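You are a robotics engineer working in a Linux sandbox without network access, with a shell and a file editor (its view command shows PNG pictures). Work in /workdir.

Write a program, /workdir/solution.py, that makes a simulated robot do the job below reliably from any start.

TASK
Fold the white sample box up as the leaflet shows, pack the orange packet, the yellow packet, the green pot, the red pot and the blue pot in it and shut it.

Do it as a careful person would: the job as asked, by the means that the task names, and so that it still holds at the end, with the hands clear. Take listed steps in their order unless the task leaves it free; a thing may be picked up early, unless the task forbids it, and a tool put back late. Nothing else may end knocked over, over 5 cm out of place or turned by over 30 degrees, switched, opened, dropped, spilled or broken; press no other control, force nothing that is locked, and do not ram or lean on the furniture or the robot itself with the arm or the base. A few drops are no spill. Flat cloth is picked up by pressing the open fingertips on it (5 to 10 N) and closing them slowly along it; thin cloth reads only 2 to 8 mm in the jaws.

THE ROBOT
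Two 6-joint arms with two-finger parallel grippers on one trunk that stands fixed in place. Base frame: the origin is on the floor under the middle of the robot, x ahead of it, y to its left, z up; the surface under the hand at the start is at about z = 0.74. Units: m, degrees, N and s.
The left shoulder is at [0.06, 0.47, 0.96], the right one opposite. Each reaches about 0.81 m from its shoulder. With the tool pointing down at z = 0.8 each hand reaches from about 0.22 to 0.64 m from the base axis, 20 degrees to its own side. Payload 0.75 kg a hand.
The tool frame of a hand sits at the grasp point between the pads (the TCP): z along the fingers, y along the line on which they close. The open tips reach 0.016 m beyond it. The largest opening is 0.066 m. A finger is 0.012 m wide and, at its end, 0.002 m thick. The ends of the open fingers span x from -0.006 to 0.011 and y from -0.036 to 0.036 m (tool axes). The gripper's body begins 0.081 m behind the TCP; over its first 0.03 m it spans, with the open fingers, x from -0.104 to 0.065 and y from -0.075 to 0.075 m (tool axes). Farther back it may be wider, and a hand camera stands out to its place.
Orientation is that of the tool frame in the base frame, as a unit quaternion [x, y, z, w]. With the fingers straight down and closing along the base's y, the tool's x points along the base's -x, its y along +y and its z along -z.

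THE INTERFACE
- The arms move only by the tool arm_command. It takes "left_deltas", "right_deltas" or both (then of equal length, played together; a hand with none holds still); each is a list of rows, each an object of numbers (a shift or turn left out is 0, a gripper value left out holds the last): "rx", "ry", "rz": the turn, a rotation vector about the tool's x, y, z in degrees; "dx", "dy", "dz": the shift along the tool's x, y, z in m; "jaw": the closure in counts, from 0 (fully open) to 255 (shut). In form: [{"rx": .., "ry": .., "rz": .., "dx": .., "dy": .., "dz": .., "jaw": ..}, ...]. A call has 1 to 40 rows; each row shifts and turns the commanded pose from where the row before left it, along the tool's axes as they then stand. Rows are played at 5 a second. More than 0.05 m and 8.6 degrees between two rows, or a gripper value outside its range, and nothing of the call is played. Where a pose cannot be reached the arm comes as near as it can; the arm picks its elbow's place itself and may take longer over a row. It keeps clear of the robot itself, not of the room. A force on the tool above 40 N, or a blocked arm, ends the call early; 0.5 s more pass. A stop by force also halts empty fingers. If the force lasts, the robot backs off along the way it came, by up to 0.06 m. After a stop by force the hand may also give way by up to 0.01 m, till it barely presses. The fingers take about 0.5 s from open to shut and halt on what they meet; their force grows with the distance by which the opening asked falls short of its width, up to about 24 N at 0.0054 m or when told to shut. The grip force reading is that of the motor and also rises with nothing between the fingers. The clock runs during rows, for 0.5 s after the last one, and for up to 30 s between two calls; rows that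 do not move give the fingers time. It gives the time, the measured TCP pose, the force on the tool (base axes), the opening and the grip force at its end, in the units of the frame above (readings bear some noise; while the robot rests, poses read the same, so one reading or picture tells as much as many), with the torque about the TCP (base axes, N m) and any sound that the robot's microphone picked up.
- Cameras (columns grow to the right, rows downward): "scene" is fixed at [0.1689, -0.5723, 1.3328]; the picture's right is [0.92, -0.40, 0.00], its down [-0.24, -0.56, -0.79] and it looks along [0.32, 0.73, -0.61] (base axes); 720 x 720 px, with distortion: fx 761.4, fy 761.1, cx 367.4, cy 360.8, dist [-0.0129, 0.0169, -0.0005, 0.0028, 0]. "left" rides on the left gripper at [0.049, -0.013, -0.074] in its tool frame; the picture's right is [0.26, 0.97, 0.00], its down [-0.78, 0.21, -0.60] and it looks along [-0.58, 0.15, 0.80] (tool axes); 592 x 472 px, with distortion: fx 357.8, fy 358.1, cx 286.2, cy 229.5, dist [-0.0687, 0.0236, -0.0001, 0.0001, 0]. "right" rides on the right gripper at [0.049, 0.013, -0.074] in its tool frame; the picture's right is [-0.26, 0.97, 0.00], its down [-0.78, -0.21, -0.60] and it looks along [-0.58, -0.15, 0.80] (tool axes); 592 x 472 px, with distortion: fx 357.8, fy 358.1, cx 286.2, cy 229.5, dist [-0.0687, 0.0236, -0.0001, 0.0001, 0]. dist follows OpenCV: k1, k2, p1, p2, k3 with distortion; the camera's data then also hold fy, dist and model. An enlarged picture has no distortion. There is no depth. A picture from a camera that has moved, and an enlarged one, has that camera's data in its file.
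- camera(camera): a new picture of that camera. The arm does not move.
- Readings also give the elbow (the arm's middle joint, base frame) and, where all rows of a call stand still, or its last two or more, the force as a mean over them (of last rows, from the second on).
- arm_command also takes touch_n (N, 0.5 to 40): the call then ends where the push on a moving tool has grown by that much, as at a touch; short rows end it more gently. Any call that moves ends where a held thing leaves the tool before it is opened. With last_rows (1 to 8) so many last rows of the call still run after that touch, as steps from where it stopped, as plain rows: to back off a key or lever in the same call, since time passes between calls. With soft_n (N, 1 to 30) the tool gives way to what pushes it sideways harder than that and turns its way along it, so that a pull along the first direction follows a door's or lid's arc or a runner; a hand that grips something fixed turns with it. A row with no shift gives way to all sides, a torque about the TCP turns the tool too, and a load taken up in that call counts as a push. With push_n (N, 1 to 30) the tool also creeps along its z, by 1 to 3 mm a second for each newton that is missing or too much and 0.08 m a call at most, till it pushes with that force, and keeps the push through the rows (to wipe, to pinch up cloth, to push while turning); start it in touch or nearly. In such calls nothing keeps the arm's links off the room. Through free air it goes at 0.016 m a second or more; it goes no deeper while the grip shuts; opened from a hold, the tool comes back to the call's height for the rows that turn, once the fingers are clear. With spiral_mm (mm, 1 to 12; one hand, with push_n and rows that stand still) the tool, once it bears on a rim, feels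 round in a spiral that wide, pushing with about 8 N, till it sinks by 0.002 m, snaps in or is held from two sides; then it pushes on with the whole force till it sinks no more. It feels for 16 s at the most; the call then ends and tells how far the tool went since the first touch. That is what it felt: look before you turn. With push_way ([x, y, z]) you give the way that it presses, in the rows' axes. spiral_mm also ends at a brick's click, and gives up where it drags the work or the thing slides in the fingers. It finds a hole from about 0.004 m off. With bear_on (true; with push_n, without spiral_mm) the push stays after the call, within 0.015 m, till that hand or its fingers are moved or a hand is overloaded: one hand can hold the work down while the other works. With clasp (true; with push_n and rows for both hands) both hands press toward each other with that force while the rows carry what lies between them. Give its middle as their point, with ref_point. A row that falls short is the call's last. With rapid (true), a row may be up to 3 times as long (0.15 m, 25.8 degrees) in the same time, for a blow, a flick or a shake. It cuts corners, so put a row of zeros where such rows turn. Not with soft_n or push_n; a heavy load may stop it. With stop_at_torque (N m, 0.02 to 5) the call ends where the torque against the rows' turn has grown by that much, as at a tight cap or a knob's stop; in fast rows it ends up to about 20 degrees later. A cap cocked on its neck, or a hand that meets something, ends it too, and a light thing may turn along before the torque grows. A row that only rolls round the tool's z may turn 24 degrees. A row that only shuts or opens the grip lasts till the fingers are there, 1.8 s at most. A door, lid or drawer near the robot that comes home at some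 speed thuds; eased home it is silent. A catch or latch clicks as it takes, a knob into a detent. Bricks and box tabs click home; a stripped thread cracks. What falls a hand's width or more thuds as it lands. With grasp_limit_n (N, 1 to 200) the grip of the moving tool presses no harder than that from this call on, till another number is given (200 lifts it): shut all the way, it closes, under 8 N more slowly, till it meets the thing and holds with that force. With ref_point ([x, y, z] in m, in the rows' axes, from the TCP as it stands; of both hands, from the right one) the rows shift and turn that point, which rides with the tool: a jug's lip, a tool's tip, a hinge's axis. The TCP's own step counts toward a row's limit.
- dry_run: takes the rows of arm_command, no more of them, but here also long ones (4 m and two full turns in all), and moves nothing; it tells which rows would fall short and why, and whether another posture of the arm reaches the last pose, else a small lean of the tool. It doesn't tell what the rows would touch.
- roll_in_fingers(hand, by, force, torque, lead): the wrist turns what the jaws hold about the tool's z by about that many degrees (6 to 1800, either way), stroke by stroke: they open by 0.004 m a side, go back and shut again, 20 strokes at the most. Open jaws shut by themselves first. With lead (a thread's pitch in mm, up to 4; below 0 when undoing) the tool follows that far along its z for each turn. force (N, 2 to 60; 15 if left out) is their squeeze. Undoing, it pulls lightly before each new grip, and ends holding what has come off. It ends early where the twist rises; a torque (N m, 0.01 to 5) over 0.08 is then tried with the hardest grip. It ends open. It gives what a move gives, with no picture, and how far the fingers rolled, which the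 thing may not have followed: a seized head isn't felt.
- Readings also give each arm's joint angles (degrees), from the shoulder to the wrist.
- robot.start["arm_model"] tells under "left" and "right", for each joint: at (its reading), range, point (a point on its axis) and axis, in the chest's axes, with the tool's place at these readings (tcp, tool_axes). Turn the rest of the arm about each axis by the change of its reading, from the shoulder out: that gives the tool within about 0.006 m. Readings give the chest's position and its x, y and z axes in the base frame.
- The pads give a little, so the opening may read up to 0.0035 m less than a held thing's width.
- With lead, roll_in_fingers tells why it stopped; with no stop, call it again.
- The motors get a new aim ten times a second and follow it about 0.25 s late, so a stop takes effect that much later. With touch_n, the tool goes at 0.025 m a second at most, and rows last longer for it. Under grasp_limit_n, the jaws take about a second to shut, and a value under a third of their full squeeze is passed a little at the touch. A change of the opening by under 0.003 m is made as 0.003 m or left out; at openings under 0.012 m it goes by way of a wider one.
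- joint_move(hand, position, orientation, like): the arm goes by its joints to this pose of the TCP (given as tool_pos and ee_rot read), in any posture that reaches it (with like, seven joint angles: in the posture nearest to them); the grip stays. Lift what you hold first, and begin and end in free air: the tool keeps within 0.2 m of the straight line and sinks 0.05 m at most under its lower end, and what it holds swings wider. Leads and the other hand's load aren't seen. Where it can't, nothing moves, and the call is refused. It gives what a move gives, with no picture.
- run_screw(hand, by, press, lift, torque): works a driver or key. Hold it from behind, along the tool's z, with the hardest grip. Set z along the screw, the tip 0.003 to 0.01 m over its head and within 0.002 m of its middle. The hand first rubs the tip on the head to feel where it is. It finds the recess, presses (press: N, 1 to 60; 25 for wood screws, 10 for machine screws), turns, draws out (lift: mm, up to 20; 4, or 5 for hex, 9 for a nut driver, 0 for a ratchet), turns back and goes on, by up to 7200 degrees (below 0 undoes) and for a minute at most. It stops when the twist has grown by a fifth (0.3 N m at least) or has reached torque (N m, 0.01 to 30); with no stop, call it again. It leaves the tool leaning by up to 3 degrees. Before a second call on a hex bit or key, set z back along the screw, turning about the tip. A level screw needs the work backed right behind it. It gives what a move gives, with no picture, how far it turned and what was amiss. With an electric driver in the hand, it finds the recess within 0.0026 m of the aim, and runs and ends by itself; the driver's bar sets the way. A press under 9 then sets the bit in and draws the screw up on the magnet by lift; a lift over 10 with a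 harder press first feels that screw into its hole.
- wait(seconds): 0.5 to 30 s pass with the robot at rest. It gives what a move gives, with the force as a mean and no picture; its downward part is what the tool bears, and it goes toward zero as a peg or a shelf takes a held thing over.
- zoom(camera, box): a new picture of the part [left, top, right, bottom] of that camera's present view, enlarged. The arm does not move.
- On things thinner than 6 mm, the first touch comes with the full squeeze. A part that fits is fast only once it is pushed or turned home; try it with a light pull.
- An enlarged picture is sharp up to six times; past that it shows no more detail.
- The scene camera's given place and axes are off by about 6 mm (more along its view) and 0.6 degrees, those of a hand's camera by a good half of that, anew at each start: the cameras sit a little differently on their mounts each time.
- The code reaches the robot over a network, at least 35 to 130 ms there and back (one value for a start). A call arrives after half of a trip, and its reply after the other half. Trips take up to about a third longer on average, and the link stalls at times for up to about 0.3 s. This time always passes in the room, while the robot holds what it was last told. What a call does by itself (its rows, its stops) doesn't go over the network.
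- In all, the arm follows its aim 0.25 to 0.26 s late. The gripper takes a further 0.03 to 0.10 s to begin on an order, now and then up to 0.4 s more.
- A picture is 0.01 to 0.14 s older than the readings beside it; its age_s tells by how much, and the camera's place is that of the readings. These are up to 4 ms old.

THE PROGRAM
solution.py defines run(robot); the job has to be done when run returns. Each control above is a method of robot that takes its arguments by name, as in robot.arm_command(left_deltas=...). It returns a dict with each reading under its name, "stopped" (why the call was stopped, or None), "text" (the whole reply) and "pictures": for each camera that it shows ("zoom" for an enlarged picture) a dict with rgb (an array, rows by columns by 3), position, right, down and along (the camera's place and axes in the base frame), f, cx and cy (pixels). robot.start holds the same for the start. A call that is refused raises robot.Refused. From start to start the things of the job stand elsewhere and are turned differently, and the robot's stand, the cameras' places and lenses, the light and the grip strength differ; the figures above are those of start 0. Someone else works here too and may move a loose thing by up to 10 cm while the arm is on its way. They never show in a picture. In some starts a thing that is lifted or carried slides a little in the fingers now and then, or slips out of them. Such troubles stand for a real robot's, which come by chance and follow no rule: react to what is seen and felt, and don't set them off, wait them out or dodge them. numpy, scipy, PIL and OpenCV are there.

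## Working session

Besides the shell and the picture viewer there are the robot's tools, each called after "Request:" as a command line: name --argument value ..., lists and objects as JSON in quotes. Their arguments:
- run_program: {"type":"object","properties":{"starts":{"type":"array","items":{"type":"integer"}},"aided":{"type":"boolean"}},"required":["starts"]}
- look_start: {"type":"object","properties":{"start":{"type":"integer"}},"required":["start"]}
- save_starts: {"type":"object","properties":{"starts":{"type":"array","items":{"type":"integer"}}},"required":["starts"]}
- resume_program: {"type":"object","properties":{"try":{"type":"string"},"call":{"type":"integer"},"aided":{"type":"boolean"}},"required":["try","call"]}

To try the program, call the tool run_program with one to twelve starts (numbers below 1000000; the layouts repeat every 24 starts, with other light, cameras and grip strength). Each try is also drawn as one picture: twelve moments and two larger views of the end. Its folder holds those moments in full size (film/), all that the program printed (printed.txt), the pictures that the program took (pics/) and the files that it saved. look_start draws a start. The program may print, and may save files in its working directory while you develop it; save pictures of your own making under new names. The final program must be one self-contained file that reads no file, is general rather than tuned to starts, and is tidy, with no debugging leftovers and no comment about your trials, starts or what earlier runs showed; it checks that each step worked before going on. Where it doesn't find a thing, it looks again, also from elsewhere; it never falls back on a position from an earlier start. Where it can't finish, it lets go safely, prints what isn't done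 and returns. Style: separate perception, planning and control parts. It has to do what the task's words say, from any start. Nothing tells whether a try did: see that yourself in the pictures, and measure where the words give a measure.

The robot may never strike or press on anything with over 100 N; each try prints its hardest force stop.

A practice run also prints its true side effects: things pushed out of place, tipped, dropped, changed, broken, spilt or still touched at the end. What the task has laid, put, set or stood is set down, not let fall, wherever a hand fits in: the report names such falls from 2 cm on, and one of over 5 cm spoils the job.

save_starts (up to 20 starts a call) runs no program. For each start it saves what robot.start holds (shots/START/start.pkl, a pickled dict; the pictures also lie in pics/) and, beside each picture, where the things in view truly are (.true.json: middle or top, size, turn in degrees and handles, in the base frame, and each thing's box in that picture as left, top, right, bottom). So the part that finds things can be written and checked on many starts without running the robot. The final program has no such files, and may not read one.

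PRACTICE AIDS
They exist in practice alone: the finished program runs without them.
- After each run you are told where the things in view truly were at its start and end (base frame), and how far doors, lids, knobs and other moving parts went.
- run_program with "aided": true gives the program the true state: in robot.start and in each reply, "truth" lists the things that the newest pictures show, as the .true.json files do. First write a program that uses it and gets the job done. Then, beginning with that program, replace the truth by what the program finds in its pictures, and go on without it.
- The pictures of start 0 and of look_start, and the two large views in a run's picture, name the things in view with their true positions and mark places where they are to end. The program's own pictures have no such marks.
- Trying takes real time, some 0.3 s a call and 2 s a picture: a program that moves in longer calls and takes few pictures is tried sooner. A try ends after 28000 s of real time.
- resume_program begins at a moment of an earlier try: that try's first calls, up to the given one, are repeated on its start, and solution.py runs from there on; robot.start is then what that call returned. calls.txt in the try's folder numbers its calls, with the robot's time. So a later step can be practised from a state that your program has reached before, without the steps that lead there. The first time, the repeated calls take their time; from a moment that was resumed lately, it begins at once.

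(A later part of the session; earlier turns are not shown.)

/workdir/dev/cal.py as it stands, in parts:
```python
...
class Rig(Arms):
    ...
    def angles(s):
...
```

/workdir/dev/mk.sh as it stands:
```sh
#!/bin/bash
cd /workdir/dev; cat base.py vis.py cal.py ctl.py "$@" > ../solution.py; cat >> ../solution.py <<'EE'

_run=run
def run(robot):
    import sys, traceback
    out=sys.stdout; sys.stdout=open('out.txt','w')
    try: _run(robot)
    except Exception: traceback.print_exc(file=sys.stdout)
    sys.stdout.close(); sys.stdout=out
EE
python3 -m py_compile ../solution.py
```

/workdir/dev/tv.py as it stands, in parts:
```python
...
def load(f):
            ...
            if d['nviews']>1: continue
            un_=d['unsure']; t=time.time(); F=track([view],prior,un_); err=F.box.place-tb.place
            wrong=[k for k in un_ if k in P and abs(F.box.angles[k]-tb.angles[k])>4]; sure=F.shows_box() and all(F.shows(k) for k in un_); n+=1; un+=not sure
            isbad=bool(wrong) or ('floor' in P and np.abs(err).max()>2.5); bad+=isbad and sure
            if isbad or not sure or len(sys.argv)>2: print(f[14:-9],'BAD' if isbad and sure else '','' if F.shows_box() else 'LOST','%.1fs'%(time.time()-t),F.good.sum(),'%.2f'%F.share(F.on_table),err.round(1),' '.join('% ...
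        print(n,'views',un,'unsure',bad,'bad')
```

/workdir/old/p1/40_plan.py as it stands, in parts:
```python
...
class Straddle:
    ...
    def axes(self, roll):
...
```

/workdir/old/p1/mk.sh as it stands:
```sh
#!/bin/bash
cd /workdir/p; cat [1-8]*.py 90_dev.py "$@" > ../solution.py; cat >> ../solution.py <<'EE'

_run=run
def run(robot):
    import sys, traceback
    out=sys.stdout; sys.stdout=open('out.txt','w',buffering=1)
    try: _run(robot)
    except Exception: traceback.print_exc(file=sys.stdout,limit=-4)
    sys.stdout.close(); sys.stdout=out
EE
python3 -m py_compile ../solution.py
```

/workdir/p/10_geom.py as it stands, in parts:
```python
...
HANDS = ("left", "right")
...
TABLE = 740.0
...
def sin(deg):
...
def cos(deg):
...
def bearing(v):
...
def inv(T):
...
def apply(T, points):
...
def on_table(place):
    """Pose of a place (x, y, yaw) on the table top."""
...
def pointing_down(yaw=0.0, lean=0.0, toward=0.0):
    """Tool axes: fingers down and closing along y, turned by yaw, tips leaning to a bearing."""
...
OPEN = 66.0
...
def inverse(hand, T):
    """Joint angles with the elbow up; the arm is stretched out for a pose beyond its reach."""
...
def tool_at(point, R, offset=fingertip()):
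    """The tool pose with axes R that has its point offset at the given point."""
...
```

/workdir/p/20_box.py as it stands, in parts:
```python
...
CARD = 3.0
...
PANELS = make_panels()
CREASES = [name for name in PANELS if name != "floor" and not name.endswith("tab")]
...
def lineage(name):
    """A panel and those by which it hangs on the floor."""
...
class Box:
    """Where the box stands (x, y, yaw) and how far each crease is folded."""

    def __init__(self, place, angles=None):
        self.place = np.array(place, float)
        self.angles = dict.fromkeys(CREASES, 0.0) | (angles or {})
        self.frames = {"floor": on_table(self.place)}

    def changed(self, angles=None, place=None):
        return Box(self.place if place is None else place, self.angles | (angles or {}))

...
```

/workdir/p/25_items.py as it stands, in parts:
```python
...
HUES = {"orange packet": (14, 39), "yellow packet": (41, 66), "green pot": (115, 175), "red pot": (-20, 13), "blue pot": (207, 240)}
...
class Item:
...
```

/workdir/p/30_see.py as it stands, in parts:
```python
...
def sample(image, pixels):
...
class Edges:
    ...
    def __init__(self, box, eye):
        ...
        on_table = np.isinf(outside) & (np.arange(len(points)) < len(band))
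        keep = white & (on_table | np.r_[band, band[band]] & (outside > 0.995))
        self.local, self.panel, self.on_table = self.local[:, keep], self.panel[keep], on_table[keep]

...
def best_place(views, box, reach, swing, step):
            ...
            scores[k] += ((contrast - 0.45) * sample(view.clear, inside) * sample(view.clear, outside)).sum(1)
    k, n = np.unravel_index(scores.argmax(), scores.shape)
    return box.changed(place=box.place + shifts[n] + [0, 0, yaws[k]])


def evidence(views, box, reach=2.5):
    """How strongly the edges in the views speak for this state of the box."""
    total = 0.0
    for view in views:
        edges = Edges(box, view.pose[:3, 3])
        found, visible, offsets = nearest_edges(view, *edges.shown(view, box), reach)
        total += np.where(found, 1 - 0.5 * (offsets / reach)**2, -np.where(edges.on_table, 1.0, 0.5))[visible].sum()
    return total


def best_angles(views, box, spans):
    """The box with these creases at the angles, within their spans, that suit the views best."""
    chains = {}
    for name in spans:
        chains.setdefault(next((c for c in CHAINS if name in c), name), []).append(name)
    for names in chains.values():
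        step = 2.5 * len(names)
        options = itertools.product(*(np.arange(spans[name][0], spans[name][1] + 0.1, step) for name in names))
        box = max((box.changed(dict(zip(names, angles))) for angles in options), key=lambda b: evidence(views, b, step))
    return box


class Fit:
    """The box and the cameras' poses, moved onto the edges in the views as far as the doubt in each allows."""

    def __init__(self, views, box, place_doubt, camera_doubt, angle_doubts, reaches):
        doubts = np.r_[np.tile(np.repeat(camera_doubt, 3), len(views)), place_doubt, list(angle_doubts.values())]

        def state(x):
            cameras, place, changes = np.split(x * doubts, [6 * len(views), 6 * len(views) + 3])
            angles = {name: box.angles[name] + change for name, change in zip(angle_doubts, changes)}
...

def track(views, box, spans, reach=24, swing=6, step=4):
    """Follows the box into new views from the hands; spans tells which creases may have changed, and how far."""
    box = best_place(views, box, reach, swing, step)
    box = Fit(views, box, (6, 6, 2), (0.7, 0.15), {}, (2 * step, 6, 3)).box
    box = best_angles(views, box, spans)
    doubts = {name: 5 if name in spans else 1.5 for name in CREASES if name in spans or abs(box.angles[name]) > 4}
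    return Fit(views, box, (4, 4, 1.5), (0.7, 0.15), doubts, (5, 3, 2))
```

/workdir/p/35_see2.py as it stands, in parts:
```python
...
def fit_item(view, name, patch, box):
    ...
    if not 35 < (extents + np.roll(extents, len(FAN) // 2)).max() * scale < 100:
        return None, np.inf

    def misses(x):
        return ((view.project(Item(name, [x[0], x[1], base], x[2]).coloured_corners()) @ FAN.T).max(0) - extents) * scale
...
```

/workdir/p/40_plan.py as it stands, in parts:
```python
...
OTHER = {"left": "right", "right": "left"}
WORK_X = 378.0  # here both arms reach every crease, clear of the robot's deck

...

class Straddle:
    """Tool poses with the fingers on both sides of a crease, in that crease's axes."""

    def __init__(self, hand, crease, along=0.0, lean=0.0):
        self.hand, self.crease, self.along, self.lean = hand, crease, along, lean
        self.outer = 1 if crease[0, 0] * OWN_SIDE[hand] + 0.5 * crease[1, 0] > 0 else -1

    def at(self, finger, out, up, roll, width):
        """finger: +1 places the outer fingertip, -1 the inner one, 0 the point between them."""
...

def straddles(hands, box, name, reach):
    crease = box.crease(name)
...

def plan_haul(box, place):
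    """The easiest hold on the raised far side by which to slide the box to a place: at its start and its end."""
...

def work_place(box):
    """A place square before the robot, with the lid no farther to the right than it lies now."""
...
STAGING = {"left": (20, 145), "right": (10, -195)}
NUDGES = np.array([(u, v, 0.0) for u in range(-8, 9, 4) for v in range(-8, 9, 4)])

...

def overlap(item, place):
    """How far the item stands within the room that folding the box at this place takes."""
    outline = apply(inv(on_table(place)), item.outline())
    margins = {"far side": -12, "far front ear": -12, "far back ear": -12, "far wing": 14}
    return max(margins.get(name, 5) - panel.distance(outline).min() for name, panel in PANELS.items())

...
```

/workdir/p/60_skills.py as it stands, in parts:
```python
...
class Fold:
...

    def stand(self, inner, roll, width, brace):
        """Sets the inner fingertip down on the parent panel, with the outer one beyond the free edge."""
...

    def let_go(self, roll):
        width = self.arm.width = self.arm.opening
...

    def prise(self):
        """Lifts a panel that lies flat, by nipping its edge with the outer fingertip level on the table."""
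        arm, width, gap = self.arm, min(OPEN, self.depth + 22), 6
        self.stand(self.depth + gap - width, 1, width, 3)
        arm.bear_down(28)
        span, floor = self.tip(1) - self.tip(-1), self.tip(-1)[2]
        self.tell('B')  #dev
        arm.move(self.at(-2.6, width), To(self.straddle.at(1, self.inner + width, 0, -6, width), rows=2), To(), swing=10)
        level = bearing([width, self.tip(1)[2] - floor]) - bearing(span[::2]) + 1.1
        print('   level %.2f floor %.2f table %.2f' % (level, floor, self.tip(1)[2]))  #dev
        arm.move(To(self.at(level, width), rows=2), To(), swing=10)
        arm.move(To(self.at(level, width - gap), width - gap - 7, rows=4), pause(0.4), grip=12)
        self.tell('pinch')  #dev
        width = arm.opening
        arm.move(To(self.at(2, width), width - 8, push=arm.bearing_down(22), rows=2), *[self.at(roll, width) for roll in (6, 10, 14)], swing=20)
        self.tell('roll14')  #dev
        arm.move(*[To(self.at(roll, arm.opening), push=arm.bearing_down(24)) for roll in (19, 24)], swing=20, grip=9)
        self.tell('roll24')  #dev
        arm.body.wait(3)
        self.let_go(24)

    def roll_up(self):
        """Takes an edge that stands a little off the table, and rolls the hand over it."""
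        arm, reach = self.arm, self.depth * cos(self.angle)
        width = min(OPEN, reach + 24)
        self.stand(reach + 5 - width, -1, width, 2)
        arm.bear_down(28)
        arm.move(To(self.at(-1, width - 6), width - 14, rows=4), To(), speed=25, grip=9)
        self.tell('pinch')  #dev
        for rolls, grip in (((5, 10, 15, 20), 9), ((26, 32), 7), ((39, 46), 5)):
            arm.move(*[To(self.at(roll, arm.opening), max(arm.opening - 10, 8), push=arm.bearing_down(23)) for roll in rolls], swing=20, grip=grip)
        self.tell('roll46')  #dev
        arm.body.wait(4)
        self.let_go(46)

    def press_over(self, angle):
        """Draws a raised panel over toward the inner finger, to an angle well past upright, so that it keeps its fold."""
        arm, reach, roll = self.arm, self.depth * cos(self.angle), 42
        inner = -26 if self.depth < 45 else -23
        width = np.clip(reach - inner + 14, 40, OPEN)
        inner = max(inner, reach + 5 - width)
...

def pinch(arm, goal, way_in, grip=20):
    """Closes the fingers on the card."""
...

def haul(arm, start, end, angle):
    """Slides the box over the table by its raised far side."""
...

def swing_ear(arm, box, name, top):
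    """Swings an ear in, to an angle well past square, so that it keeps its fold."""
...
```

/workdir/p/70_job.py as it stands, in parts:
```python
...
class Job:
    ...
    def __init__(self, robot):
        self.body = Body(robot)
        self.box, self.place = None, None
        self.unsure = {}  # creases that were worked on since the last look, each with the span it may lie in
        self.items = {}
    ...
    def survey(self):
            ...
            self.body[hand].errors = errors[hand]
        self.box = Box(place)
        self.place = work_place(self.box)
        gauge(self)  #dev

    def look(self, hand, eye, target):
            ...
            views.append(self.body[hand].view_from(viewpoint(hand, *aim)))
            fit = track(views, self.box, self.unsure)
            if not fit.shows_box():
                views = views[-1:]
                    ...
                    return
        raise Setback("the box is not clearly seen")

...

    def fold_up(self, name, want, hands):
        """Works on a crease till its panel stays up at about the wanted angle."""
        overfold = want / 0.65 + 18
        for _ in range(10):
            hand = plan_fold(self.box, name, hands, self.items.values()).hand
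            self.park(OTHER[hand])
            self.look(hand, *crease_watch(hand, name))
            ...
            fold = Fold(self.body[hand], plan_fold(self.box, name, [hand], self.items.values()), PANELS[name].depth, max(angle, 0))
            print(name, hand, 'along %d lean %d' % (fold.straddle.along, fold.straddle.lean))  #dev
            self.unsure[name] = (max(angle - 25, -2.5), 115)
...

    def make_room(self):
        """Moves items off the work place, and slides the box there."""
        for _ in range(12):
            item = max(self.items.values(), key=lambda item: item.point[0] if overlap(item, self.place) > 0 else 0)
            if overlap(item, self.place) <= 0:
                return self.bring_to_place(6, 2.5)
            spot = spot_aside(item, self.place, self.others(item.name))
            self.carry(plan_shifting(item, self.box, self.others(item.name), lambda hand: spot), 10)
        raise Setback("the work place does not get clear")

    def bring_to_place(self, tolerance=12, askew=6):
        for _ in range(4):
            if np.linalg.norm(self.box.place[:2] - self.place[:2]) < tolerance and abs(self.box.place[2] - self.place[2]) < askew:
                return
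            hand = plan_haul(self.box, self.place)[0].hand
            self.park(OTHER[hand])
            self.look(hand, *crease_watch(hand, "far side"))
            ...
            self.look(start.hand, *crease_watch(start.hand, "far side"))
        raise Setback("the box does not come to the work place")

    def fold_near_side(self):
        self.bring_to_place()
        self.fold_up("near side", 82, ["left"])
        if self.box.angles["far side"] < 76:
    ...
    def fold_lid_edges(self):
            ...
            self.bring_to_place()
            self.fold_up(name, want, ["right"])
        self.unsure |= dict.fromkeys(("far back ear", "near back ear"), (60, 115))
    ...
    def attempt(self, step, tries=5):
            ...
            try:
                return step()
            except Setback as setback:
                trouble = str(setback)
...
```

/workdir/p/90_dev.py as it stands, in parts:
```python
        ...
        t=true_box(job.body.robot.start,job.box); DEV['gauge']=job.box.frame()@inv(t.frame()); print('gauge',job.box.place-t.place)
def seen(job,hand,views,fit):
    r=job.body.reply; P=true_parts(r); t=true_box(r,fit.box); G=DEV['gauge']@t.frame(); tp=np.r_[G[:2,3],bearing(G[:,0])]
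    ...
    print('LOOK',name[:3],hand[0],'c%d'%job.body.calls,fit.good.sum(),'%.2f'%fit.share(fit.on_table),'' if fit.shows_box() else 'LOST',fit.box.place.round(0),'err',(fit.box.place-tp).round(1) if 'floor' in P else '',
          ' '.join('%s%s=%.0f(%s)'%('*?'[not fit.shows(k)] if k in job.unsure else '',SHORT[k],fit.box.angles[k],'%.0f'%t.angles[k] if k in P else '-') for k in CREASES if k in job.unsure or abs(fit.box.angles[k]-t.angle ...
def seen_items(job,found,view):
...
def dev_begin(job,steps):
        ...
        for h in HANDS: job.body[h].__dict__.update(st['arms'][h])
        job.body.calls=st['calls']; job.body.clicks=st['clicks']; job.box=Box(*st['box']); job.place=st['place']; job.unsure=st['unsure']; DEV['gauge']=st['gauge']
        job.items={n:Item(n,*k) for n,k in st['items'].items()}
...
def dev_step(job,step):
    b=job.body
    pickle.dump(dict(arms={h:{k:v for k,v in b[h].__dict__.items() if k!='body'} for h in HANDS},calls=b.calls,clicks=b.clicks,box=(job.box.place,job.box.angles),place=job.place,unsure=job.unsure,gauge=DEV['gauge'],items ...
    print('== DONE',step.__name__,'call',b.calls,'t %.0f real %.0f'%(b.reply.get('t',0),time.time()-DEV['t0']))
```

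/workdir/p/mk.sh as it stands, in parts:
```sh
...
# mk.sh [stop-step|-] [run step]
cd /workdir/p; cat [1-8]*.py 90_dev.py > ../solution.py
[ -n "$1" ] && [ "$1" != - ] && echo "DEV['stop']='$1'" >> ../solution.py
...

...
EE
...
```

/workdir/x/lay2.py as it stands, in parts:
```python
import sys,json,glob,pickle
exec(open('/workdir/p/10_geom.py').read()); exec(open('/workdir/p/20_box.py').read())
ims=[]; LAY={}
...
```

```bash
cd /workdir/p; cp -r ../p ../old/p2; python3 - <<'E'
import re
def sub(f,a,b,n=1):
    s=open(f).read(); assert s.count(a)>=1,(f,a); open(f,'w').write(s.replace(a,b) if n==0 else s.replace(a,b,n))
sub('20_box.py','''    """Where the box stands (x, y, yaw) and how far each crease is folded."""

    def __init__(self, place, angles=None):
        self.place = np.array(place, float)
''','''    """Where the box stands (x, y, yaw) and how far each crease is folded; the angles of vague creases aren't relied on."""

    def __init__(self, place, angles=None, vague=()):
        self.place, self.vague = np.array(place, float), set(vague)
''')
sub('20_box.py','self.angles | (angles or {}))','self.angles | (angles or {}), self.vague - set(angles or ()))')
sub('30_see.py','''        keep = white & (on_table | np.r_[band, band[band]] & (outside > 0.995))
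''','''        known = np.array([box.vague.isdisjoint(lineage(name)) for name in PANELS])[self.panel]
        keep = known & white & (on_table | np.r_[band, band[band]] & (outside > 0.995))
''')
sub('30_see.py','''    k, n = np.unravel_index(scores.argmax(), scores.shape)
''','''    k, n = np.unravel_index((scores - 3 * (shifts**2).sum(1) / reach**2).argmax(), scores.shape)
''')
s=open('30_see.py').read()
a=s.index('def evidence'); b=s.index('class Fit')
s=s[:a]+'''def evidence(views, box, reach=2.5):
    """How strongly the edges in the views speak for this state of the box."""
    total = 0.0
    for view in views:
        edges = Edges(box, view.pose[:3, 3])
        pixels, ways = edges.shown(view, box)
        found, visible, offsets = nearest_edges(view, pixels, ways, reach)
        goes_on = np.min([sample(view.white, pixels + (offsets + k)[:, None] * ways) for k in (3, 7)], axis=0) * edges.on_table
        merit = np.where(edges.on_table, 1 - 1.3 * goes_on, 0.6) - 0.5 * (offsets / reach)**2
        total += np.where(found, merit, -np.where(edges.on_table, 1.0, 0.5))[visible].sum()
    return total


def best_angles(views, box, spans):
    """The box with these creases at the angles, within their spans, that suit the views best; and those left in doubt."""
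    chains, doubtful = {}, set()
    for name in spans:
        chains.setdefault(next((c for c in CHAINS if name in c), name), []).append(name)
    for names in chains.values():
        step = 2.5 * len(names)
        options = np.array(list(itertools.product(*(np.arange(spans[name][0], spans[name][1] + 0.1, step) for name in names))))
        scores = np.array([evidence(views, box.changed(dict(zip(names, angles))), step) for angles in options])
        best = options[scores.argmax()]
        if np.abs(np.cumsum(options - best, axis=1))[scores > scores.max() - 10].max() > 8 + step:
            doubtful.update(names)
        box = box.changed(dict(zip(names, best)))
    return box, doubtful


'''+s[b:]
a=s.index('def track')
s=s[:a]+'''def track(views, box, spans, reach=24, swing=6, step=4):
    """Follows the box into new views from the hands; spans tells which creases may have changed, and how far.

    Gives the fit and the creases among those that the views leave in doubt.
    """
    box = best_place(views, Box(box.place, box.angles, spans), reach, swing, step)
    box = Fit(views, box, (6, 6, 2), (0.7, 0.15), {}, (2 * step, 6, 3)).box
    box, doubtful = best_angles(views, box, spans)
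    doubts = {name: 1.5 for name in CREASES if abs(box.angles[name]) > 4 or PANELS[name].parent in spans} | dict.fromkeys(spans, 5)
    fit = Fit(views, box, (4, 4, 1.5), (0.7, 0.15), doubts, (5, 3, 2))
    return fit, doubtful | {name for name in spans if not fit.shows(name)}

'''
open('30_see.py','w').write(s)
s=open('../dev/tv.py').read()
s=s.replace("F=track([view],prior,un_);","F,dbt=track([view],prior,un_);").replace("all(F.shows(k) for k in un_)","not dbt").replace("'*?'[not F.shows(k)]","'*?'[k in dbt]")
open('../dev/tv.py','w').write(s)
E
cd ..; python3 dev/tv.py 070 all | cut -c1-120
```

```text
070_start11/v003   0.1s 129 0.83 [-0.6 -0.8  0.1] 
070_start11/v004   0.7s 128 0.84 [-0.6 -0.4  0.1] ?SF=12(14)s1.9
070_start11/v005   0.8s 137 0.94 [-0.6 -0.7 -0. ] ?SF=16(26)s3.1
070_start11/v006   0.7s 151 0.97 [-0.9 -0.9  0. ] ?SF=8(38)s2.0
070_start11/v007   0.7s 140 0.94 [-0.4 -0.6 -0. ] *SF=48(48)s1.5
070_start11/v008   0.6s 102 0.86 [-0.8 -1.6  0.1] *SF=76(77)s1.0
070_start11/v010 BAD  0.5s 102 0.89 [-1.5 -2.7  0.1] *SF=83(84)s0.9
070_start11/v011 BAD  0.5s 102 0.91 [-1.9 -2.8 -0.1] *SF=86(86)s0.9
070_start11/v012 BAD  0.1s 83 0.73 [-6.2 -1.9  0.6] 
070_start11/v013   0.4s 160 0.99 [ 0.5 -0.3 -0.1] *SF=80(80)s0.9
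070_start11/v014   0.1s 168 0.98 [ 0.2 -0.3 -0.1] 
070_start11/v015   0.7s 163 0.97 [ 0.  -0.7  0. ] *SN=1(1)s2.0
070_start11/v016   0.8s 176 0.99 [ 0.4 -0.1 -0.1] *SN=16(16)s2.7
070_start11/v017   0.8s 173 0.99 [ 0.2 -0.1  0.1] *SN=42(43)s2.5
070_start21/v006   0.1s 141 0.94 [-0.2  0.3 -0.1] 
070_start21/v007   0.7s 146 0.99 [-0.2  0.4 -0.1] ?SF=15(14)s2.4
070_start21/v008   0.7s 139 0.95 [0.1 0.5 0.1] ?SF=17(41)s2.9
070_start21/v009   0.7s 133 0.96 [-0.   0.3 -0.1] *SF=69(70)s1.1
070_start21/v011   0.5s 122 0.88 [ 0.   0.2 -0.1] *SF=77(78)s1.1
070_start21/v012   0.4s 124 0.85 [ 0.  -0.1 -0.1] *SF=83(84)s1.1
070_start21/v016   0.1s 124 0.85 [-0.3  0.3 -0.1] 
070_start21/v017   0.4s 142 0.92 [-0.1  0.1  0.2] *SF=81(82)s0.8
070_start21/v018   0.2s 199 0.99 [-0.5  0.4  0.1] 
070_start21/v019   0.8s 204 0.99 [-0.5  0.1 -0.1] *SN=0(0)s1.7
070_start21/v020   0.8s 207 0.98 [-0.4  0.6  0. ] *SN=0(0)s1.7
070_start21/v021   0.8s 208 0.99 [-0.2  0.8 -0.1] *SN=0(0)s1.8
070_start21/v022   0.8s 210 1.00 [-0.3  0.5 -0.1] *SN=0(0)s1.8
070_start21/v023   0.7s 206 0.99 [-0.4  0.6 -0.1] *SN=6(5)s2.0
070_start21/v024   0.8s 203 0.98 [-0.2  0.5 -0.1] *SN=18(16)s2.7
070_start21/v025   0.8s 204 1.00 [-0.2  0.2 -0. ] *SN=41(43)s2.3
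070_start21/v026   0.7s 198 0.99 [ 0.   0.4 -0.1] *SN=69(70)s1.2
070_start21/v028   0.5s 195 0.97 [-0.6  0.3 -0.1] *SN=81(82)s1.0
32 views 5 unsure 3 bad
```

```bash
cd /workdir/p; cat > ../dev/ed.py <<'E'
def sub(f,a,b):
    f='/workdir/p/'+f; s=open(f).read(); assert s.count(a)==1,(f,s.count(a),a); open(f,'w').write(s.replace(a,b))
def between(f,a,b,new):
    f='/workdir/p/'+f; s=open(f).read(); assert s.count(a)==1,(f,s.count(a),a); i=s.index(a); j=s.index(b,i+1) if b else len(s); open(f,'w').write(s[:i]+new+s[j:])
E
python3 - <<'E'
exec(open('/workdir/dev/ed.py').read())
between('60_skills.py','    def stand(self','    def let_go','''    def stand(self, inner, roll, width):
        """Sets the inner fingertip down on the parent panel, with the outer one beyond the free edge."""
        self.inner = inner
        self.arm.come_down(self.at(roll, width, 15 + self.depth * sin(self.angle)), width, 45)
        self.arm.move(self.at(roll, width, 10), To(), speed=70)
        self.arm.settle()
        self.arm.move(self.at(roll, width), To(push=16, rows=3), To(), speed=25)

''')
between('60_skills.py','    def prise(self','def pinch(','''    def prise(self):
        """Lifts a panel that lies flat: the outer fingertip slides in along the table, nips the edge and rises with it."""
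        arm, width = self.arm, min(OPEN, self.depth + 24)
        self.stand(self.depth + 5 - width, -5, width)
        arm.bear_down(28)
        self.tell('B')  #dev
        for roll, closure, rows in ((-5, 9, 4), (-3, 12, 2), (-1, 15, 2), (1, 18, 2)):
            self.inner = self.tip(-1)[0]
            arm.move(To(self.at(roll, arm.opening), width - closure, rows=rows), To(), grip=12)
            self.tell('nip%d' % roll)  #dev
        self.inner, width = self.tip(-1)[0], arm.opening
        arm.move(To(self.at(3, width), width - 8, push=arm.bearing_down(24), rows=2), *[self.at(roll, width) for roll in (6, 10, 14)], swing=20)
        self.tell('roll14')  #dev
        arm.move(*[To(self.at(roll, arm.opening), push=arm.bearing_down(24)) for roll in (19, 24)], swing=20, grip=9)
        self.tell('roll24')  #dev
        arm.body.wait(3)
        self.let_go(24)

    def roll_up(self):
        """Takes an edge that stands a little off the table, and rolls the hand over it."""
        arm, reach = self.arm, self.depth * cos(self.angle)
        width = min(OPEN, reach + 24)
        self.stand(reach + 5 - width, -2, width)
        arm.bear_down(28)
        arm.move(To(self.at(-2, width - 6), width - 14, rows=4), To(), speed=25, grip=9)
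        self.tell('pinch')  #dev
        for rolls, grip in (((5, 10, 15, 20), 9), ((26, 32), 7), ((39, FULL_ROLL), 5)):
            arm.move(*[To(self.at(roll, arm.opening), max(arm.opening - 10, 8), push=arm.bearing_down(23)) for roll in rolls], swing=20, grip=grip)
        self.tell('roll46')  #dev
        arm.body.wait(4)
        self.let_go(FULL_ROLL)

    def press_over(self, angle):
        """Draws a raised panel over toward the inner finger, to an angle well past upright, so that it keeps its fold."""
        arm, reach = self.arm, self.depth * cos(self.angle)
        inner = max(-28, reach + 5 - OPEN)
        self.stand(inner, 0, min(OPEN, reach + 16 - inner))
        arm.bear_down(25)
        *way, last = [To(self.at(roll, width), width, rows=2) for roll, width in plan_press(self.depth, inner, self.angle, angle)]
        arm.move(*way, To(), swing=20, grip=24)
        self.tell('way')  #dev
        arm.move(To(push=arm.bearing_down(24)), last, pause(2.6))
        self.tell('to%d w%.1f' % (angle, last.width))  #dev
        arm.leave(To(self.at(FULL_ROLL - 8, 34, 3.5), 34, push=8, rows=5), To(self.at(12, 48, 5), 48, push=0, rows=4), self.at(5, 48, 70))


''')
between('40_plan.py','class Straddle:','    def at(self','''FULL_ROLL = 46  # rolled any farther, the gripper's body would come down on the card


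class Straddle:
    """Tool poses with the fingers on both sides of a crease, in that crease's axes; flip -1 swaps the fingers."""

    def __init__(self, hand, crease, along=0.0, lean=0.0, flip=1):
        self.hand, self.crease, self.along, self.lean, self.flip = hand, crease, along, lean, flip
        self.outer = flip if crease[0, 0] * OWN_SIDE[hand] + 0.5 * crease[1, 0] > 0 else -flip

''')
between('40_plan.py','def straddles(','def plan_haul','''def straddles(hands, box, name, reach, flips=(1,)):
    crease = box.crease(name)
    return [Straddle(hand, crease, *way) for hand in hands
            for way in itertools.product(np.linspace(-reach, reach, 7), range(-24, 25, 4), flips)]


def plan_fold(box, name, hands, items):
    """The easiest way to stand over a crease, with room for the outer finger beside the items."""

    def cost(straddle):
        way = [straddle.at(-1, PANELS[name].depth - 62, 3, roll, OPEN) for roll in (-5, 20, 34, FULL_ROLL)]
        if max(strain(straddle.hand, way[k]) for k in (0, -1)) > 40:
            return np.inf
        straight = 14 - min(inverse(straddle.hand, T)[4] for T in way)
        return (max(0, 15 + max(strain(straddle.hand, T) for T in way)) + 3 * max(0, straight) + 0.5 * abs(straddle.lean)
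                + 0.1 * abs(straddle.along) - straddle.flip + 3 * max(0, 4 - clearance(way[0], OPEN, items)[0]))

    return min(straddles(hands, box, name, 24 if name.endswith("wing") else 57, (1, -1)), key=cost)


def plan_press(depth, inner, start, end):
    """Rolls and openings with which the outer finger takes a panel from one angle to another, never sliding down it."""
    stages, upright = [], 90 + FULL_ROLL
    for angle in [*np.arange(start, min(end, upright) - 6, 14), end]:
        normal = np.array([sin(angle), -cos(angle)])
        edge = depth * np.array([cos(angle), sin(angle)]) + CARD / 2 * normal - [inner, CARD / 2]
        rolling = bearing(edge) - np.degrees(np.arcsin(min(depth * sin(start) / np.linalg.norm(edge), 1)))
        roll = np.clip(max(rolling + 3, FULL_ROLL * (angle - start) / (122 - start)), 0, FULL_ROLL)
        closing = np.array([cos(roll), sin(roll)])
        stages.append((roll, edge @ closing if angle < upright else (CARD / 2 - normal @ [inner, 2.5]) / (normal @ closing)))
    return stages


''')
sub('40_plan.py','WORK_X = 378.0','WORK_X = 384.0')
between('70_job.py','            fit = track(views, self.box, self.unsure)\n','        raise Setback("the box is not','''            fit, doubtful = track(views, self.box, self.unsure)
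            if not fit.shows_box():
                views = views[-1:]
                fit, doubtful = track(views, self.box, self.unsure, 130, 30, 8)
            seen(self, hand, views, fit, doubtful)  #dev
            if fit.shows_box():
                self.box = self.box.changed(place=fit.box.place)
                if not doubtful:
                    self.box, self.unsure = fit.box, {}
                    return
''')
between('70_job.py','    def fold_up(','    def make_room','''    def fold_up(self, name, want, hands, at_place=True):
        """Works on a crease till its panel stays up at about the wanted angle."""
        overfold = want / 0.65 + 14
        for _ in range(10):
            hand = plan_fold(self.box, name, hands, self.items.values()).hand
            self.park(OTHER[hand])
            self.look(hand, *crease_watch(hand, name))
            angle = self.box.angles[name]
            if angle > want - 5:
                return
            if at_place and self.bring_to_place(14, 7):
                continue
            fold = Fold(self.body[hand], plan_fold(self.box, name, [hand], self.items.values()), PANELS[name].depth, max(angle, 0))
            print(name, hand, 'along %d lean %d flip %d' % (fold.straddle.along, fold.straddle.lean, fold.straddle.flip))  #dev
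            if angle < 7:
                self.unsure[name] = (-5, 30)
                fold.prise()
            elif angle < 30:
                self.unsure[name] = (angle - 15, 75)
                fold.roll_up()
            else:
                self.unsure[name] = (angle - 15, 110)
                overfold += (want - angle) * (angle > 60)
                fold.press_over(min(overfold, 160))
        raise Setback(f"the {name} does not stay up")

    def fold_far_side(self):
        self.search(HUES)
        self.fold_up("far side", 82, HANDS, at_place=False)

''')
sub('70_job.py','''                return self.bring_to_place(6, 2.5)
''','''                self.bring_to_place(6, 2.5)
                return
''')
sub('70_job.py','''    def bring_to_place(self, tolerance=12, askew=6):
        for _ in range(4):
            if np.linalg.norm(self.box.place[:2] - self.place[:2]) < tolerance and abs(self.box.place[2] - self.place[2]) < askew:
                return
''','''    def bring_to_place(self, tolerance=12, askew=6):
        """Slides the box to the work place, unless it is near enough. Tells whether it was moved."""
        for hauls in range(4):
            if np.linalg.norm(self.box.place[:2] - self.place[:2]) < tolerance and abs(self.box.place[2] - self.place[2]) < askew:
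                return hauls > 0
''')
sub('70_job.py','''        self.bring_to_place()
        self.fold_up("near side"''','''        self.fold_up("near side"''')
sub('70_job.py','''            self.bring_to_place()
            self.fold_up(name''','''            self.fold_up(name''')
sub('70_job.py','''                return step()
''','''                step()
                return None
''')
sub('90_dev.py','def seen(job,hand,views,fit):','def seen(job,hand,views,fit,doubtful):')
sub('90_dev.py',"'*?'[not fit.shows(k)]","'*?'[k in doubtful]")
E
cat > ../dev/pl.py <<'E'
import glob,pickle,time
for f in sorted(glob.glob('/workdir/p/[1-8]*.py')): exec(open(f).read())
L=pickle.load(open('/workdir/dev/layouts.pkl','rb'))
def show(b,name,hands,items):
    s=plan_fold(b,name,hands,items); way=[s.at(-1,PANELS[name].depth-62,3,r,OPEN) for r in (-5,20,34,46)]
    return '%s a%d l%d f%d st%d q5=%d'%(s.hand[0],s.along,s.lean,s.flip,max(strain(s.hand,T) for T in way),min(inverse(s.hand,T)[4] for T in way))
if __name__=='__main__':
  t=time.time()
  for k,(pl,items) in L.items():
    items=[i if isinstance(i,Item) else Item(*i) for i in (items.values() if isinstance(items,dict) else items)]
    b=Box(pl); w=Box(work_place(b)); print(k,show(b,'far side',HANDS,items),'| Y%d'%w.place[1],show(w,'near side',['left'],[]),'|',*[show(w,n,['right'],[])+' |' for n in ('near wing','far wing','flap')])
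  print(time.time()-t)
  for a in ((48.5,-26,43,140),(48.5,-28,72,146),(40,-28,50,155),(48.5,-19,30,140)): print(np.round(plan_press(*a)).tolist())
E
python3 -c "
import pickle,glob
for f in sorted(glob.glob('/workdir/p/[1-8]*.py')): exec(open(f).read())
print(pickle.load(open('/workdir/dev/layouts.pkl','rb'))[0][1])"; python3 ../dev/pl.py
```

```text
{'orange packet': (np.float64(554.0), np.float64(-1.0), -91.0), 'yellow packet': (np.float64(535.0), np.float64(-83.0), -55.0), 'green pot': (np.float64(550.0), np.float64(240.0), -82.0), 'red pot': (np.float64(550.0), np.float64(158.0), -102.0), 'blue pot': (np.float64(542.0), np.float64(80.0), -84.0)}Traceback (most recent call last):
  File "/workdir/p/../dev/pl.py", line 10, in <module>
    items=[i if isinstance(i,Item) else Item(*i) for i in (items.values() if isinstance(items,dict) else items)]
                                        ~~~~^^^^
  File "<string>", line 12, in __init__
AttributeError: 'numpy.float64' object has no attribute 'endswith'
```

```bash
cd /workdir/p; sed -i 's/    items=\[i if isinstance.*/    items=[Item(n,[x,y,TABLE],w) for n,(x,y,w) in items.items()]/' ../dev/pl.py; python3 ../dev/pl.py
```

```text
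0 l a0 l0 f1 st-13 q5=26 | Y90 l a0 l0 f1 st-28 q5=41 | r a0 l0 f1 st-38 q5=37 | r a-8 l0 f1 st-17 q5=31 | r a0 l0 f1 st-22 q5=38 |
1 l a57 l-4 f1 st-19 q5=41 | Y0 l a-57 l0 f1 st-13 q5=45 | r a0 l0 f1 st-63 q5=27 | r a0 l0 f1 st-50 q5=23 | r a0 l0 f1 st-56 q5=33 |
2 r a0 l0 f1 st-53 q5=47 | Y0 l a-57 l0 f1 st-13 q5=45 | r a0 l0 f1 st-63 q5=27 | r a0 l0 f1 st-50 q5=23 | r a0 l0 f1 st-56 q5=33 |
3 l a0 l0 f1 st-17 q5=20 | Y90 l a0 l0 f1 st-28 q5=41 | r a0 l0 f1 st-38 q5=37 | r a-8 l0 f1 st-17 q5=31 | r a0 l0 f1 st-22 q5=38 |
4 l a0 l-24 f1 st6 q5=15 | Y90 l a0 l0 f1 st-28 q5=41 | r a0 l0 f1 st-38 q5=37 | r a-8 l0 f1 st-17 q5=31 | r a0 l0 f1 st-22 q5=38 |
5 r a-19 l0 f1 st-22 q5=60 | Y6 l a-57 l0 f1 st-17 q5=44 | r a0 l0 f1 st-61 q5=28 | r a0 l0 f1 st-48 q5=23 | r a0 l0 f1 st-54 q5=33 |
6 l a57 l-20 f1 st-15 q5=12 | Y7 l a-57 l0 f1 st-17 q5=44 | r a0 l0 f1 st-61 q5=28 | r a0 l0 f1 st-48 q5=23 | r a0 l0 f1 st-54 q5=33 |
7 l a0 l0 f1 st-41 q5=28 | Y90 l a0 l0 f1 st-28 q5=41 | r a0 l0 f1 st-38 q5=37 | r a-8 l0 f1 st-17 q5=31 | r a0 l0 f1 st-22 q5=38 |
8 l a-38 l-4 f1 st-21 q5=31 | Y90 l a0 l0 f1 st-28 q5=41 | r a0 l0 f1 st-38 q5=37 | r a-8 l0 f1 st-17 q5=31 | r a0 l0 f1 st-22 q5=38 |
9 l a0 l0 f1 st-31 q5=41 | Y90 l a0 l0 f1 st-28 q5=41 | r a0 l0 f1 st-38 q5=37 | r a-8 l0 f1 st-17 q5=31 | r a0 l0 f1 st-22 q5=38 |
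10 r a-57 l24 f1 st-4 q5=32 | Y90 l a0 l0 f1 st-28 q5=41 | r a0 l0 f1 st-38 q5=37 | r a-8 l0 f1 st-17 q5=31 | r a0 l0 f1 st-22 q5=38 |
11 l a0 l4 f1 st10 q5=14 | Y90 l a0 l0 f1 st-28 q5=41 | r a0 l0 f1 st-38 q5=37 | r a-8 l0 f1 st-17 q5=31 | r a0 l0 f1 st-22 q5=38 |
12 l a57 l0 f1 st-13 q5=15 | Y90 l a0 l0 f1 st-28 q5=41 | r a0 l0 f1 st-38 q5=37 | r a-8 l0 f1 st-17 q5=31 | r a0 l0 f1 st-22 q5=38 |
13 l a19 l0 f1 st-15 q5=33 | Y90 l a0 l0 f1 st-28 q5=41 | r a0 l0 f1 st-38 q5=37 | r a-8 l0 f1 st-17 q5=31 | r a0 l0 f1 st-22 q5=38 |
14 r a-57 l0 f1 st-23 q5=45 | Y0 l a-57 l0 f1 st-13 q5=45 | r a0 l0 f1 st-63 q5=27 | r a0 l0 f1 st-50 q5=23 | r a0 l0 f1 st-56 q5=33 |
15 l a57 l0 f1 st-16 q5=31 | Y90 l a0 l0 f1 st-28 q5=41 | r a0 l0 f1 st-38 q5=37 | r a-8 l0 f1 st-17 q5=31 | r a0 l0 f1 st-22 q5=38 |
16 r a-57 l8 f1 st-18 q5=27 | Y0 l a-57 l0 f1 st-13 q5=45 | r a0 l0 f1 st-63 q5=27 | r a0 l0 f1 st-50 q5=23 | r a0 l0 f1 st-56 q5=33 |
17 r a-57 l24 f1 st-13 q5=21 | Y51 l a-19 l0 f1 st-20 q5=44 | r a0 l0 f1 st-50 q5=32 | r a0 l0 f1 st-34 q5=28 | r a0 l0 f1 st-39 q5=36 |
18 r a-57 l0 f1 st-19 q5=64 | Y58 l a0 l0 f1 st-14 q5=45 | r a0 l0 f1 st-48 q5=33 | r a0 l0 f1 st-31 q5=29 | r a0 l0 f1 st-36 q5=36 |
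19 r a-57 l16 f1 st-15 q5=48 | Y90 l a0 l0 f1 st-28 q5=41 | r a0 l0 f1 st-38 q5=37 | r a-8 l0 f1 st-17 q5=31 | r a0 l0 f1 st-22 q5=38 |
20 l a38 l-20 f1 st-10 q5=15 | Y90 l a0 l0 f1 st-28 q5=41 | r a0 l0 f1 st-38 q5=37 | r a-8 l0 f1 st-17 q5=31 | r a0 l0 f1 st-22 q5=38 |
21 r a0 l0 f1 st-53 q5=53 | Y0 l a-57 l0 f1 st-13 q5=45 | r a0 l0 f1 st-63 q5=27 | r a0 l0 f1 st-50 q5=23 | r a0 l0 f1 st-56 q5=33 |
22 r a0 l0 f1 st-16 q5=63 | Y6 l a-57 l0 f1 st-16 q5=45 | r a0 l0 f1 st-61 q5=28 | r a0 l0 f1 st-48 q5=23 | r a0 l0 f1 st-54 q5=33 |
23 l a19 l0 f1 st-40 q5=35 | Y90 l a0 l0 f1 st-28 q5=41 | r a0 l0 f1 st-38 q5=37 | r a-8 l0 f1 st-17 q5=31 | r a0 l0 f1 st-22 q5=38 |
21.99177646636963
[[1.0, 63.0], [8.0, 59.0], [16.0, 54.0], [24.0, 48.0], [33.0, 42.0], [41.0, 35.0], [46.0, 26.0], [46.0, 16.0]]
[[0.0, 45.0], [13.0, 42.0], [26.0, 39.0], [39.0, 35.0], [46.0, 27.0], [46.0, 15.0]]
[[0.0, 55.0], [9.0, 52.0], [18.0, 47.0], [27.0, 42.0], [36.0, 37.0], [45.0, 30.0], [46.0, 12.0]]
[[0.0, 62.0], [10.0, 59.0], [19.0, 56.0], [29.0, 52.0], [38.0, 48.0], [46.0, 42.0], [46.0, 32.0], [46.0, 20.0], [46.0, 12.0]]
```

```bash
cd /workdir/p; python3 - <<'E'
exec(open('/workdir/dev/ed.py').read())
between('40_plan.py','def straddles(','def plan_press','''def plan_fold(box, name, hands, items):
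    """The easiest way to stand over a crease, with room for the outer finger beside the items; and its cost."""

    def cost(straddle):
        way = [straddle.at(-1, PANELS[name].depth - 62, 3, roll, OPEN) for roll in (-5, 20, 34, FULL_ROLL)]
        if max(strain(straddle.hand, way[k]) for k in (0, -1)) > 40:
            return np.inf
        straight = 14 - min(inverse(straddle.hand, T)[4] for T in way)
        return (max(0, 15 + max(strain(straddle.hand, T) for T in way)) + 3 * max(0, straight) + 0.5 * abs(straddle.lean)
                + 0.1 * abs(straddle.along) + 3 * max(0, 4 - clearance(way[0], OPEN, items)[0]))

    reach = 24 if name.endswith("wing") else 57
    straddles = [Straddle(hand, box.crease(name), along, lean) for hand in hands
                 for along in np.linspace(-reach, reach, 7) for lean in range(-24, 25, 4)]
    return min(((straddle, cost(straddle)) for straddle in straddles), key=lambda option: option[1])


''')
sub('40_plan.py','''in that crease's axes; flip -1 swaps the fingers."""

    def __init__(self, hand, crease, along=0.0, lean=0.0, flip=1):
        self.hand, self.crease, self.along, self.lean, self.flip = hand, crease, along, lean, flip
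        self.outer = flip if crease[0, 0] * OWN_SIDE[hand] + 0.5 * crease[1, 0] > 0 else -flip
''','''in that crease's axes."""

    def __init__(self, hand, crease, along=0.0, lean=0.0):
        self.hand, self.crease, self.along, self.lean = hand, crease, along, lean
        self.outer = 1 if crease[0, 0] * OWN_SIDE[hand] + 0.5 * crease[1, 0] > 0 else -1
''')
between('40_plan.py','def plan_haul','def work_place','''def plan_slide(box, place):
    """The hand that best slides the box to a place by its floor, and its poses at the start and the end."""
    ways = {hand: [on_table(p) @ tool_at([0, 35 * OWN_SIDE[hand], CARD], pointing_down(-90 * OWN_SIDE[hand])) for p in (box.place, place)]
            for hand in HANDS}
    hand = min(HANDS, key=lambda hand: max(strain(hand, T) for T in ways[hand]))
    return hand, *ways[hand]


def first_place(box, items):
    """A place, as little nearer to the robot as need be, where the far side is easy to fold up."""
    places = [box.place - [shift, 0, 0] for shift in range(0, 91, 15)]
    return min(places, key=lambda place: plan_fold(Box(place), "far side", HANDS, items)[1] + 0.15 * (box.place - place)[0])


''')
between('60_skills.py','def haul(','def swing_ear','''def slide(arm, start, end):
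    """Slides the box over the table with the fingertips on its floor."""
    arm.pin(start, OPEN, 16)
    say(arm, 'pinned', start)  #dev
    arm.move(end, To(), speed=60, swing=12)
    arm.insist(22, np.eye(3)[:2], 2.5)
    say(arm, 'slid', end)  #dev
    arm.lift_off()


''')
between('70_job.py','    def fold_up(','            self.park(OTHER[hand])','''    def fold_up(self, name, want, hands):
        """Works on a crease till its panel stays up at about the wanted angle."""
        overfold = want / 0.65 + 14
        for _ in range(10):
            hand = plan_fold(self.box, name, hands, self.items.values())[0].hand
''')
sub('70_job.py','''            if at_place and self.bring_to_place(14, 7):
                continue
''','''            if self.bring_to_place(14, 7):
                continue
''')
sub('70_job.py','[hand], self.items.values()), PANELS','[hand], self.items.values())[0], PANELS')
sub('70_job.py',"""'along %d lean %d flip %d' % (fold.straddle.along, fold.straddle.lean, fold.straddle.flip)""","""'along %d lean %d' % (fold.straddle.along, fold.straddle.lean)""")
sub('70_job.py','''        self.fold_up("far side", 82, HANDS, at_place=False)
''','''        self.place = first_place(self.box, self.items.values())
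        self.fold_up("far side", 82, HANDS)
''')
sub('70_job.py','''        self.place = work_place(self.box)
        gauge''','''        self.box, self.bench = Box(place), work_place(Box(place))
        gauge''')
sub('70_job.py','''        self.box = Box(place)
''','')
sub('70_job.py','''        self.box, self.place = None, None
''','''        self.box = None
        self.bench, self.place = None, None  # where most of the work is done, and where the box is kept for now
''')
sub('70_job.py','''slides the box there."""
''','''slides the box there."""
        self.place = self.bench
''')
between('70_job.py','            hand = plan_haul(self.box, self.place)[0].hand','        raise Setback("the box does not come','''            hand, start, end = plan_slide(self.box, self.place)
            print('slide', hand, self.box.place, self.place)  #dev
            self.park(OTHER[hand])
            slide(self.body[hand], start, end)
            self.box = self.box.changed(place=self.place)
            self.look(hand, (-20, 90 * OWN_SIDE[hand], 0), (0, 0, 0))
''')
sub('90_dev.py',"job.place=st['place'];","job.place=st['place']; job.bench=st['bench'];")
sub('90_dev.py',"place=job.place,unsure=job.unsure,gauge","place=job.place,bench=job.bench,unsure=job.unsure,gauge")
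E
cat > ../dev/pl.py <<'E'
import glob,pickle,time
for f in sorted(glob.glob('/workdir/p/[1-8]*.py')): exec(open(f).read())
L=pickle.load(open('/workdir/dev/layouts.pkl','rb'))
def show(b,name,hands,items):
    s,c=plan_fold(b,name,hands,items); way=[s.at(-1,PANELS[name].depth-62,3,r,OPEN) for r in (-5,20,34,46)]
    return '%s a%d l%d st%d q5=%d'%(s.hand[0],s.along,s.lean,max(strain(s.hand,T) for T in way),min(inverse(s.hand,T)[4] for T in way))
if __name__=='__main__':
  for k,(pl,items) in L.items():
    items=[Item(n,[x,y,TABLE],w) for n,(x,y,w) in items.items()]
    b=Box(pl); p1=first_place(b,items); w=work_place(b); sl=[plan_slide(Box(a),c) for a,c in ((pl,p1),(p1,w))]
    print(k,int(pl[0]),int(p1[0]-pl[0]),show(Box(p1),'far side',HANDS,items),[(h[0],int(max(strain(h,a),strain(h,c)))) for h,a,c in sl],end=' || ' if k%2==0 else '\n')
E
python3 ../dev/pl.py
```

```text
0 345 0 l a0 l0 st-13 q5=26 [('l', -91), ('l', -71)] || 1 351 0 l a57 l-4 st-19 q5=41 [('l', -49), ('l', -34)]
2 305 0 r a0 l0 st-53 q5=47 [('r', -91), ('r', -34)] || 3 381 0 l a0 l0 st-17 q5=20 [('l', -94), ('l', -71)]
4 407 -45 l a38 l0 st-16 q5=18 [('l', -74), ('l', -71)] || 5 321 0 r a-19 l0 st-22 q5=60 [('l', -54), ('l', -38)]
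6 389 -15 l a57 l-16 st-18 q5=18 [('l', -39), ('l', -38)] || 7 349 0 l a0 l0 st-41 q5=28 [('l', -101), ('l', -71)]
8 357 -15 l a0 l0 st-42 q5=32 [('l', -95), ('l', -71)] || 9 338 -15 l a0 l0 st-39 q5=41 [('l', -88), ('l', -71)]
10 394 -60 l a38 l0 st-16 q5=19 [('l', -70), ('l', -71)] || 11 409 -45 l a-19 l4 st-19 q5=14 [('l', -84), ('l', -71)]
12 334 -30 l a0 l0 st-15 q5=20 [('l', -86), ('l', -71)] || 13 350 0 l a19 l0 st-15 q5=33 [('l', -82), ('l', -71)]
14 301 0 r a-57 l0 st-23 q5=45 [('l', -61), ('l', -34)] || 15 404 0 l a57 l0 st-16 q5=31 [('l', -72), ('l', -71)]
16 344 0 r a-57 l8 st-18 q5=27 [('r', -56), ('l', -34)] || 17 392 -60 l a57 l-4 st-14 q5=21 [('l', -56), ('l', -58)]
18 351 0 r a-57 l0 st-19 q5=64 [('l', -60), ('l', -60)] || 19 379 -75 l a0 l0 st-13 q5=18 [('l', -73), ('l', -71)]
20 380 -30 l a19 l0 st-15 q5=16 [('l', -83), ('l', -71)] || 21 311 0 r a0 l0 st-53 q5=53 [('r', -86), ('r', -34)]
22 313 0 r a0 l0 st-16 q5=63 [('r', -56), ('l', -38)] || 23 338 0 l a19 l0 st-40 q5=35 [('l', -90), ('l', -71)]
```

```bash
cd /workdir/p; python3 - <<'E'
exec(open('/workdir/dev/ed.py').read())
between('40_plan.py','def first_place','def work_place','''def first_place(box, items):
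    """Where the blank lies, or a free place nearer and squarer to the robot if the far side is much easier to fold there."""
    places = [box.place + share * ([x, *work_place(box)[1:]] - box.place) for x in (335, 355) for share in (0.5, 1)]
    places = [box.place] + [place for place in places if all(overlap(item, place, {}) < 0 for item in items)]
    return min(places, key=lambda place: plan_fold(Box(place), "far side", HANDS, items)[1] + 6 * (place is not box.place))


''')
sub('40_plan.py','''def overlap(item, place):
    """How far the item stands within the room that folding the box at this place takes."""
    outline = apply(inv(on_table(place)), item.outline())
    margins = {"far side": -12, "far front ear": -12, "far back ear": -12, "far wing": 14}
''','''def overlap(item, place, margins=MARGINS):
    """How far the item stands within the room that the blank takes at this place, with these margins round its panels."""
    outline = apply(inv(on_table(place)), item.outline())
''')
sub('40_plan.py','''NUDGES = ''','''MARGINS = {"far side": -12, "far front ear": -12, "far back ear": -12, "far wing": 14}  # once the far side stands
NUDGES = ''')
E
sed -i 's/int(p1\[0\]-pl\[0\])/np.round(p1-pl).astype(int)/' ../dev/pl.py; python3 ../dev/pl.py | sed 's/\[(.*\?)\] ||/||/; s/\[(.*//'
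```

```text
0 345 [0 0 0] l a0 l0 st-13 q5=26 || 1 351 [0 0 0] l a57 l-4 st-19 q5=41 
2 305 [0 0 0] r a0 l0 st-53 q5=47 || 3 381 [0 0 0] l a0 l0 st-17 q5=20 
4 407 [-72 -45  18] l a0 l0 st-14 q5=37 || 5 321 [0 0 0] r a-19 l0 st-22 q5=60 
6 389 [-54  -4  -3] l a57 l-8 st-17 q5=28 || 7 349 [0 0 0] l a0 l0 st-41 q5=28 
8 357 [0 0 0] l a-38 l-4 st-21 q5=31 || 9 338 [0 0 0] l a0 l0 st-31 q5=41 
10 394 [-59 -17  20] l a0 l0 st-14 q5=37 || 11 409 [-74 -96  33] l a0 l0 st-14 q5=37 
12 334 [0 0 0] l a57 l0 st-13 q5=15 || 13 350 [0 0 0] l a19 l0 st-15 q5=33 
14 301 [0 0 0] r a-57 l0 st-23 q5=45 || 15 404 [0 0 0] l a57 l0 st-16 q5=31 
16 344 [0 0 0] r a-57 l8 st-18 q5=27 || 17 392 [-57  -9  13] l a38 l0 st-14 q5=37 
18 351 [0 0 0] r a-57 l0 st-19 q5=64 || 19 379 [-44 -19  30] l a0 l0 st-14 q5=37 
20 380 [-45 -50  24] l a0 l0 st-14 q5=37 || 21 311 [0 0 0] r a0 l0 st-53 q5=53 
22 313 [0 0 0] r a0 l0 st-16 q5=63 || 23 338 [0 0 0] l a19 l0 st-40 q5=35 
```

```bash
cd /workdir/p; ./mk.sh -
```

```text
(no output)
```

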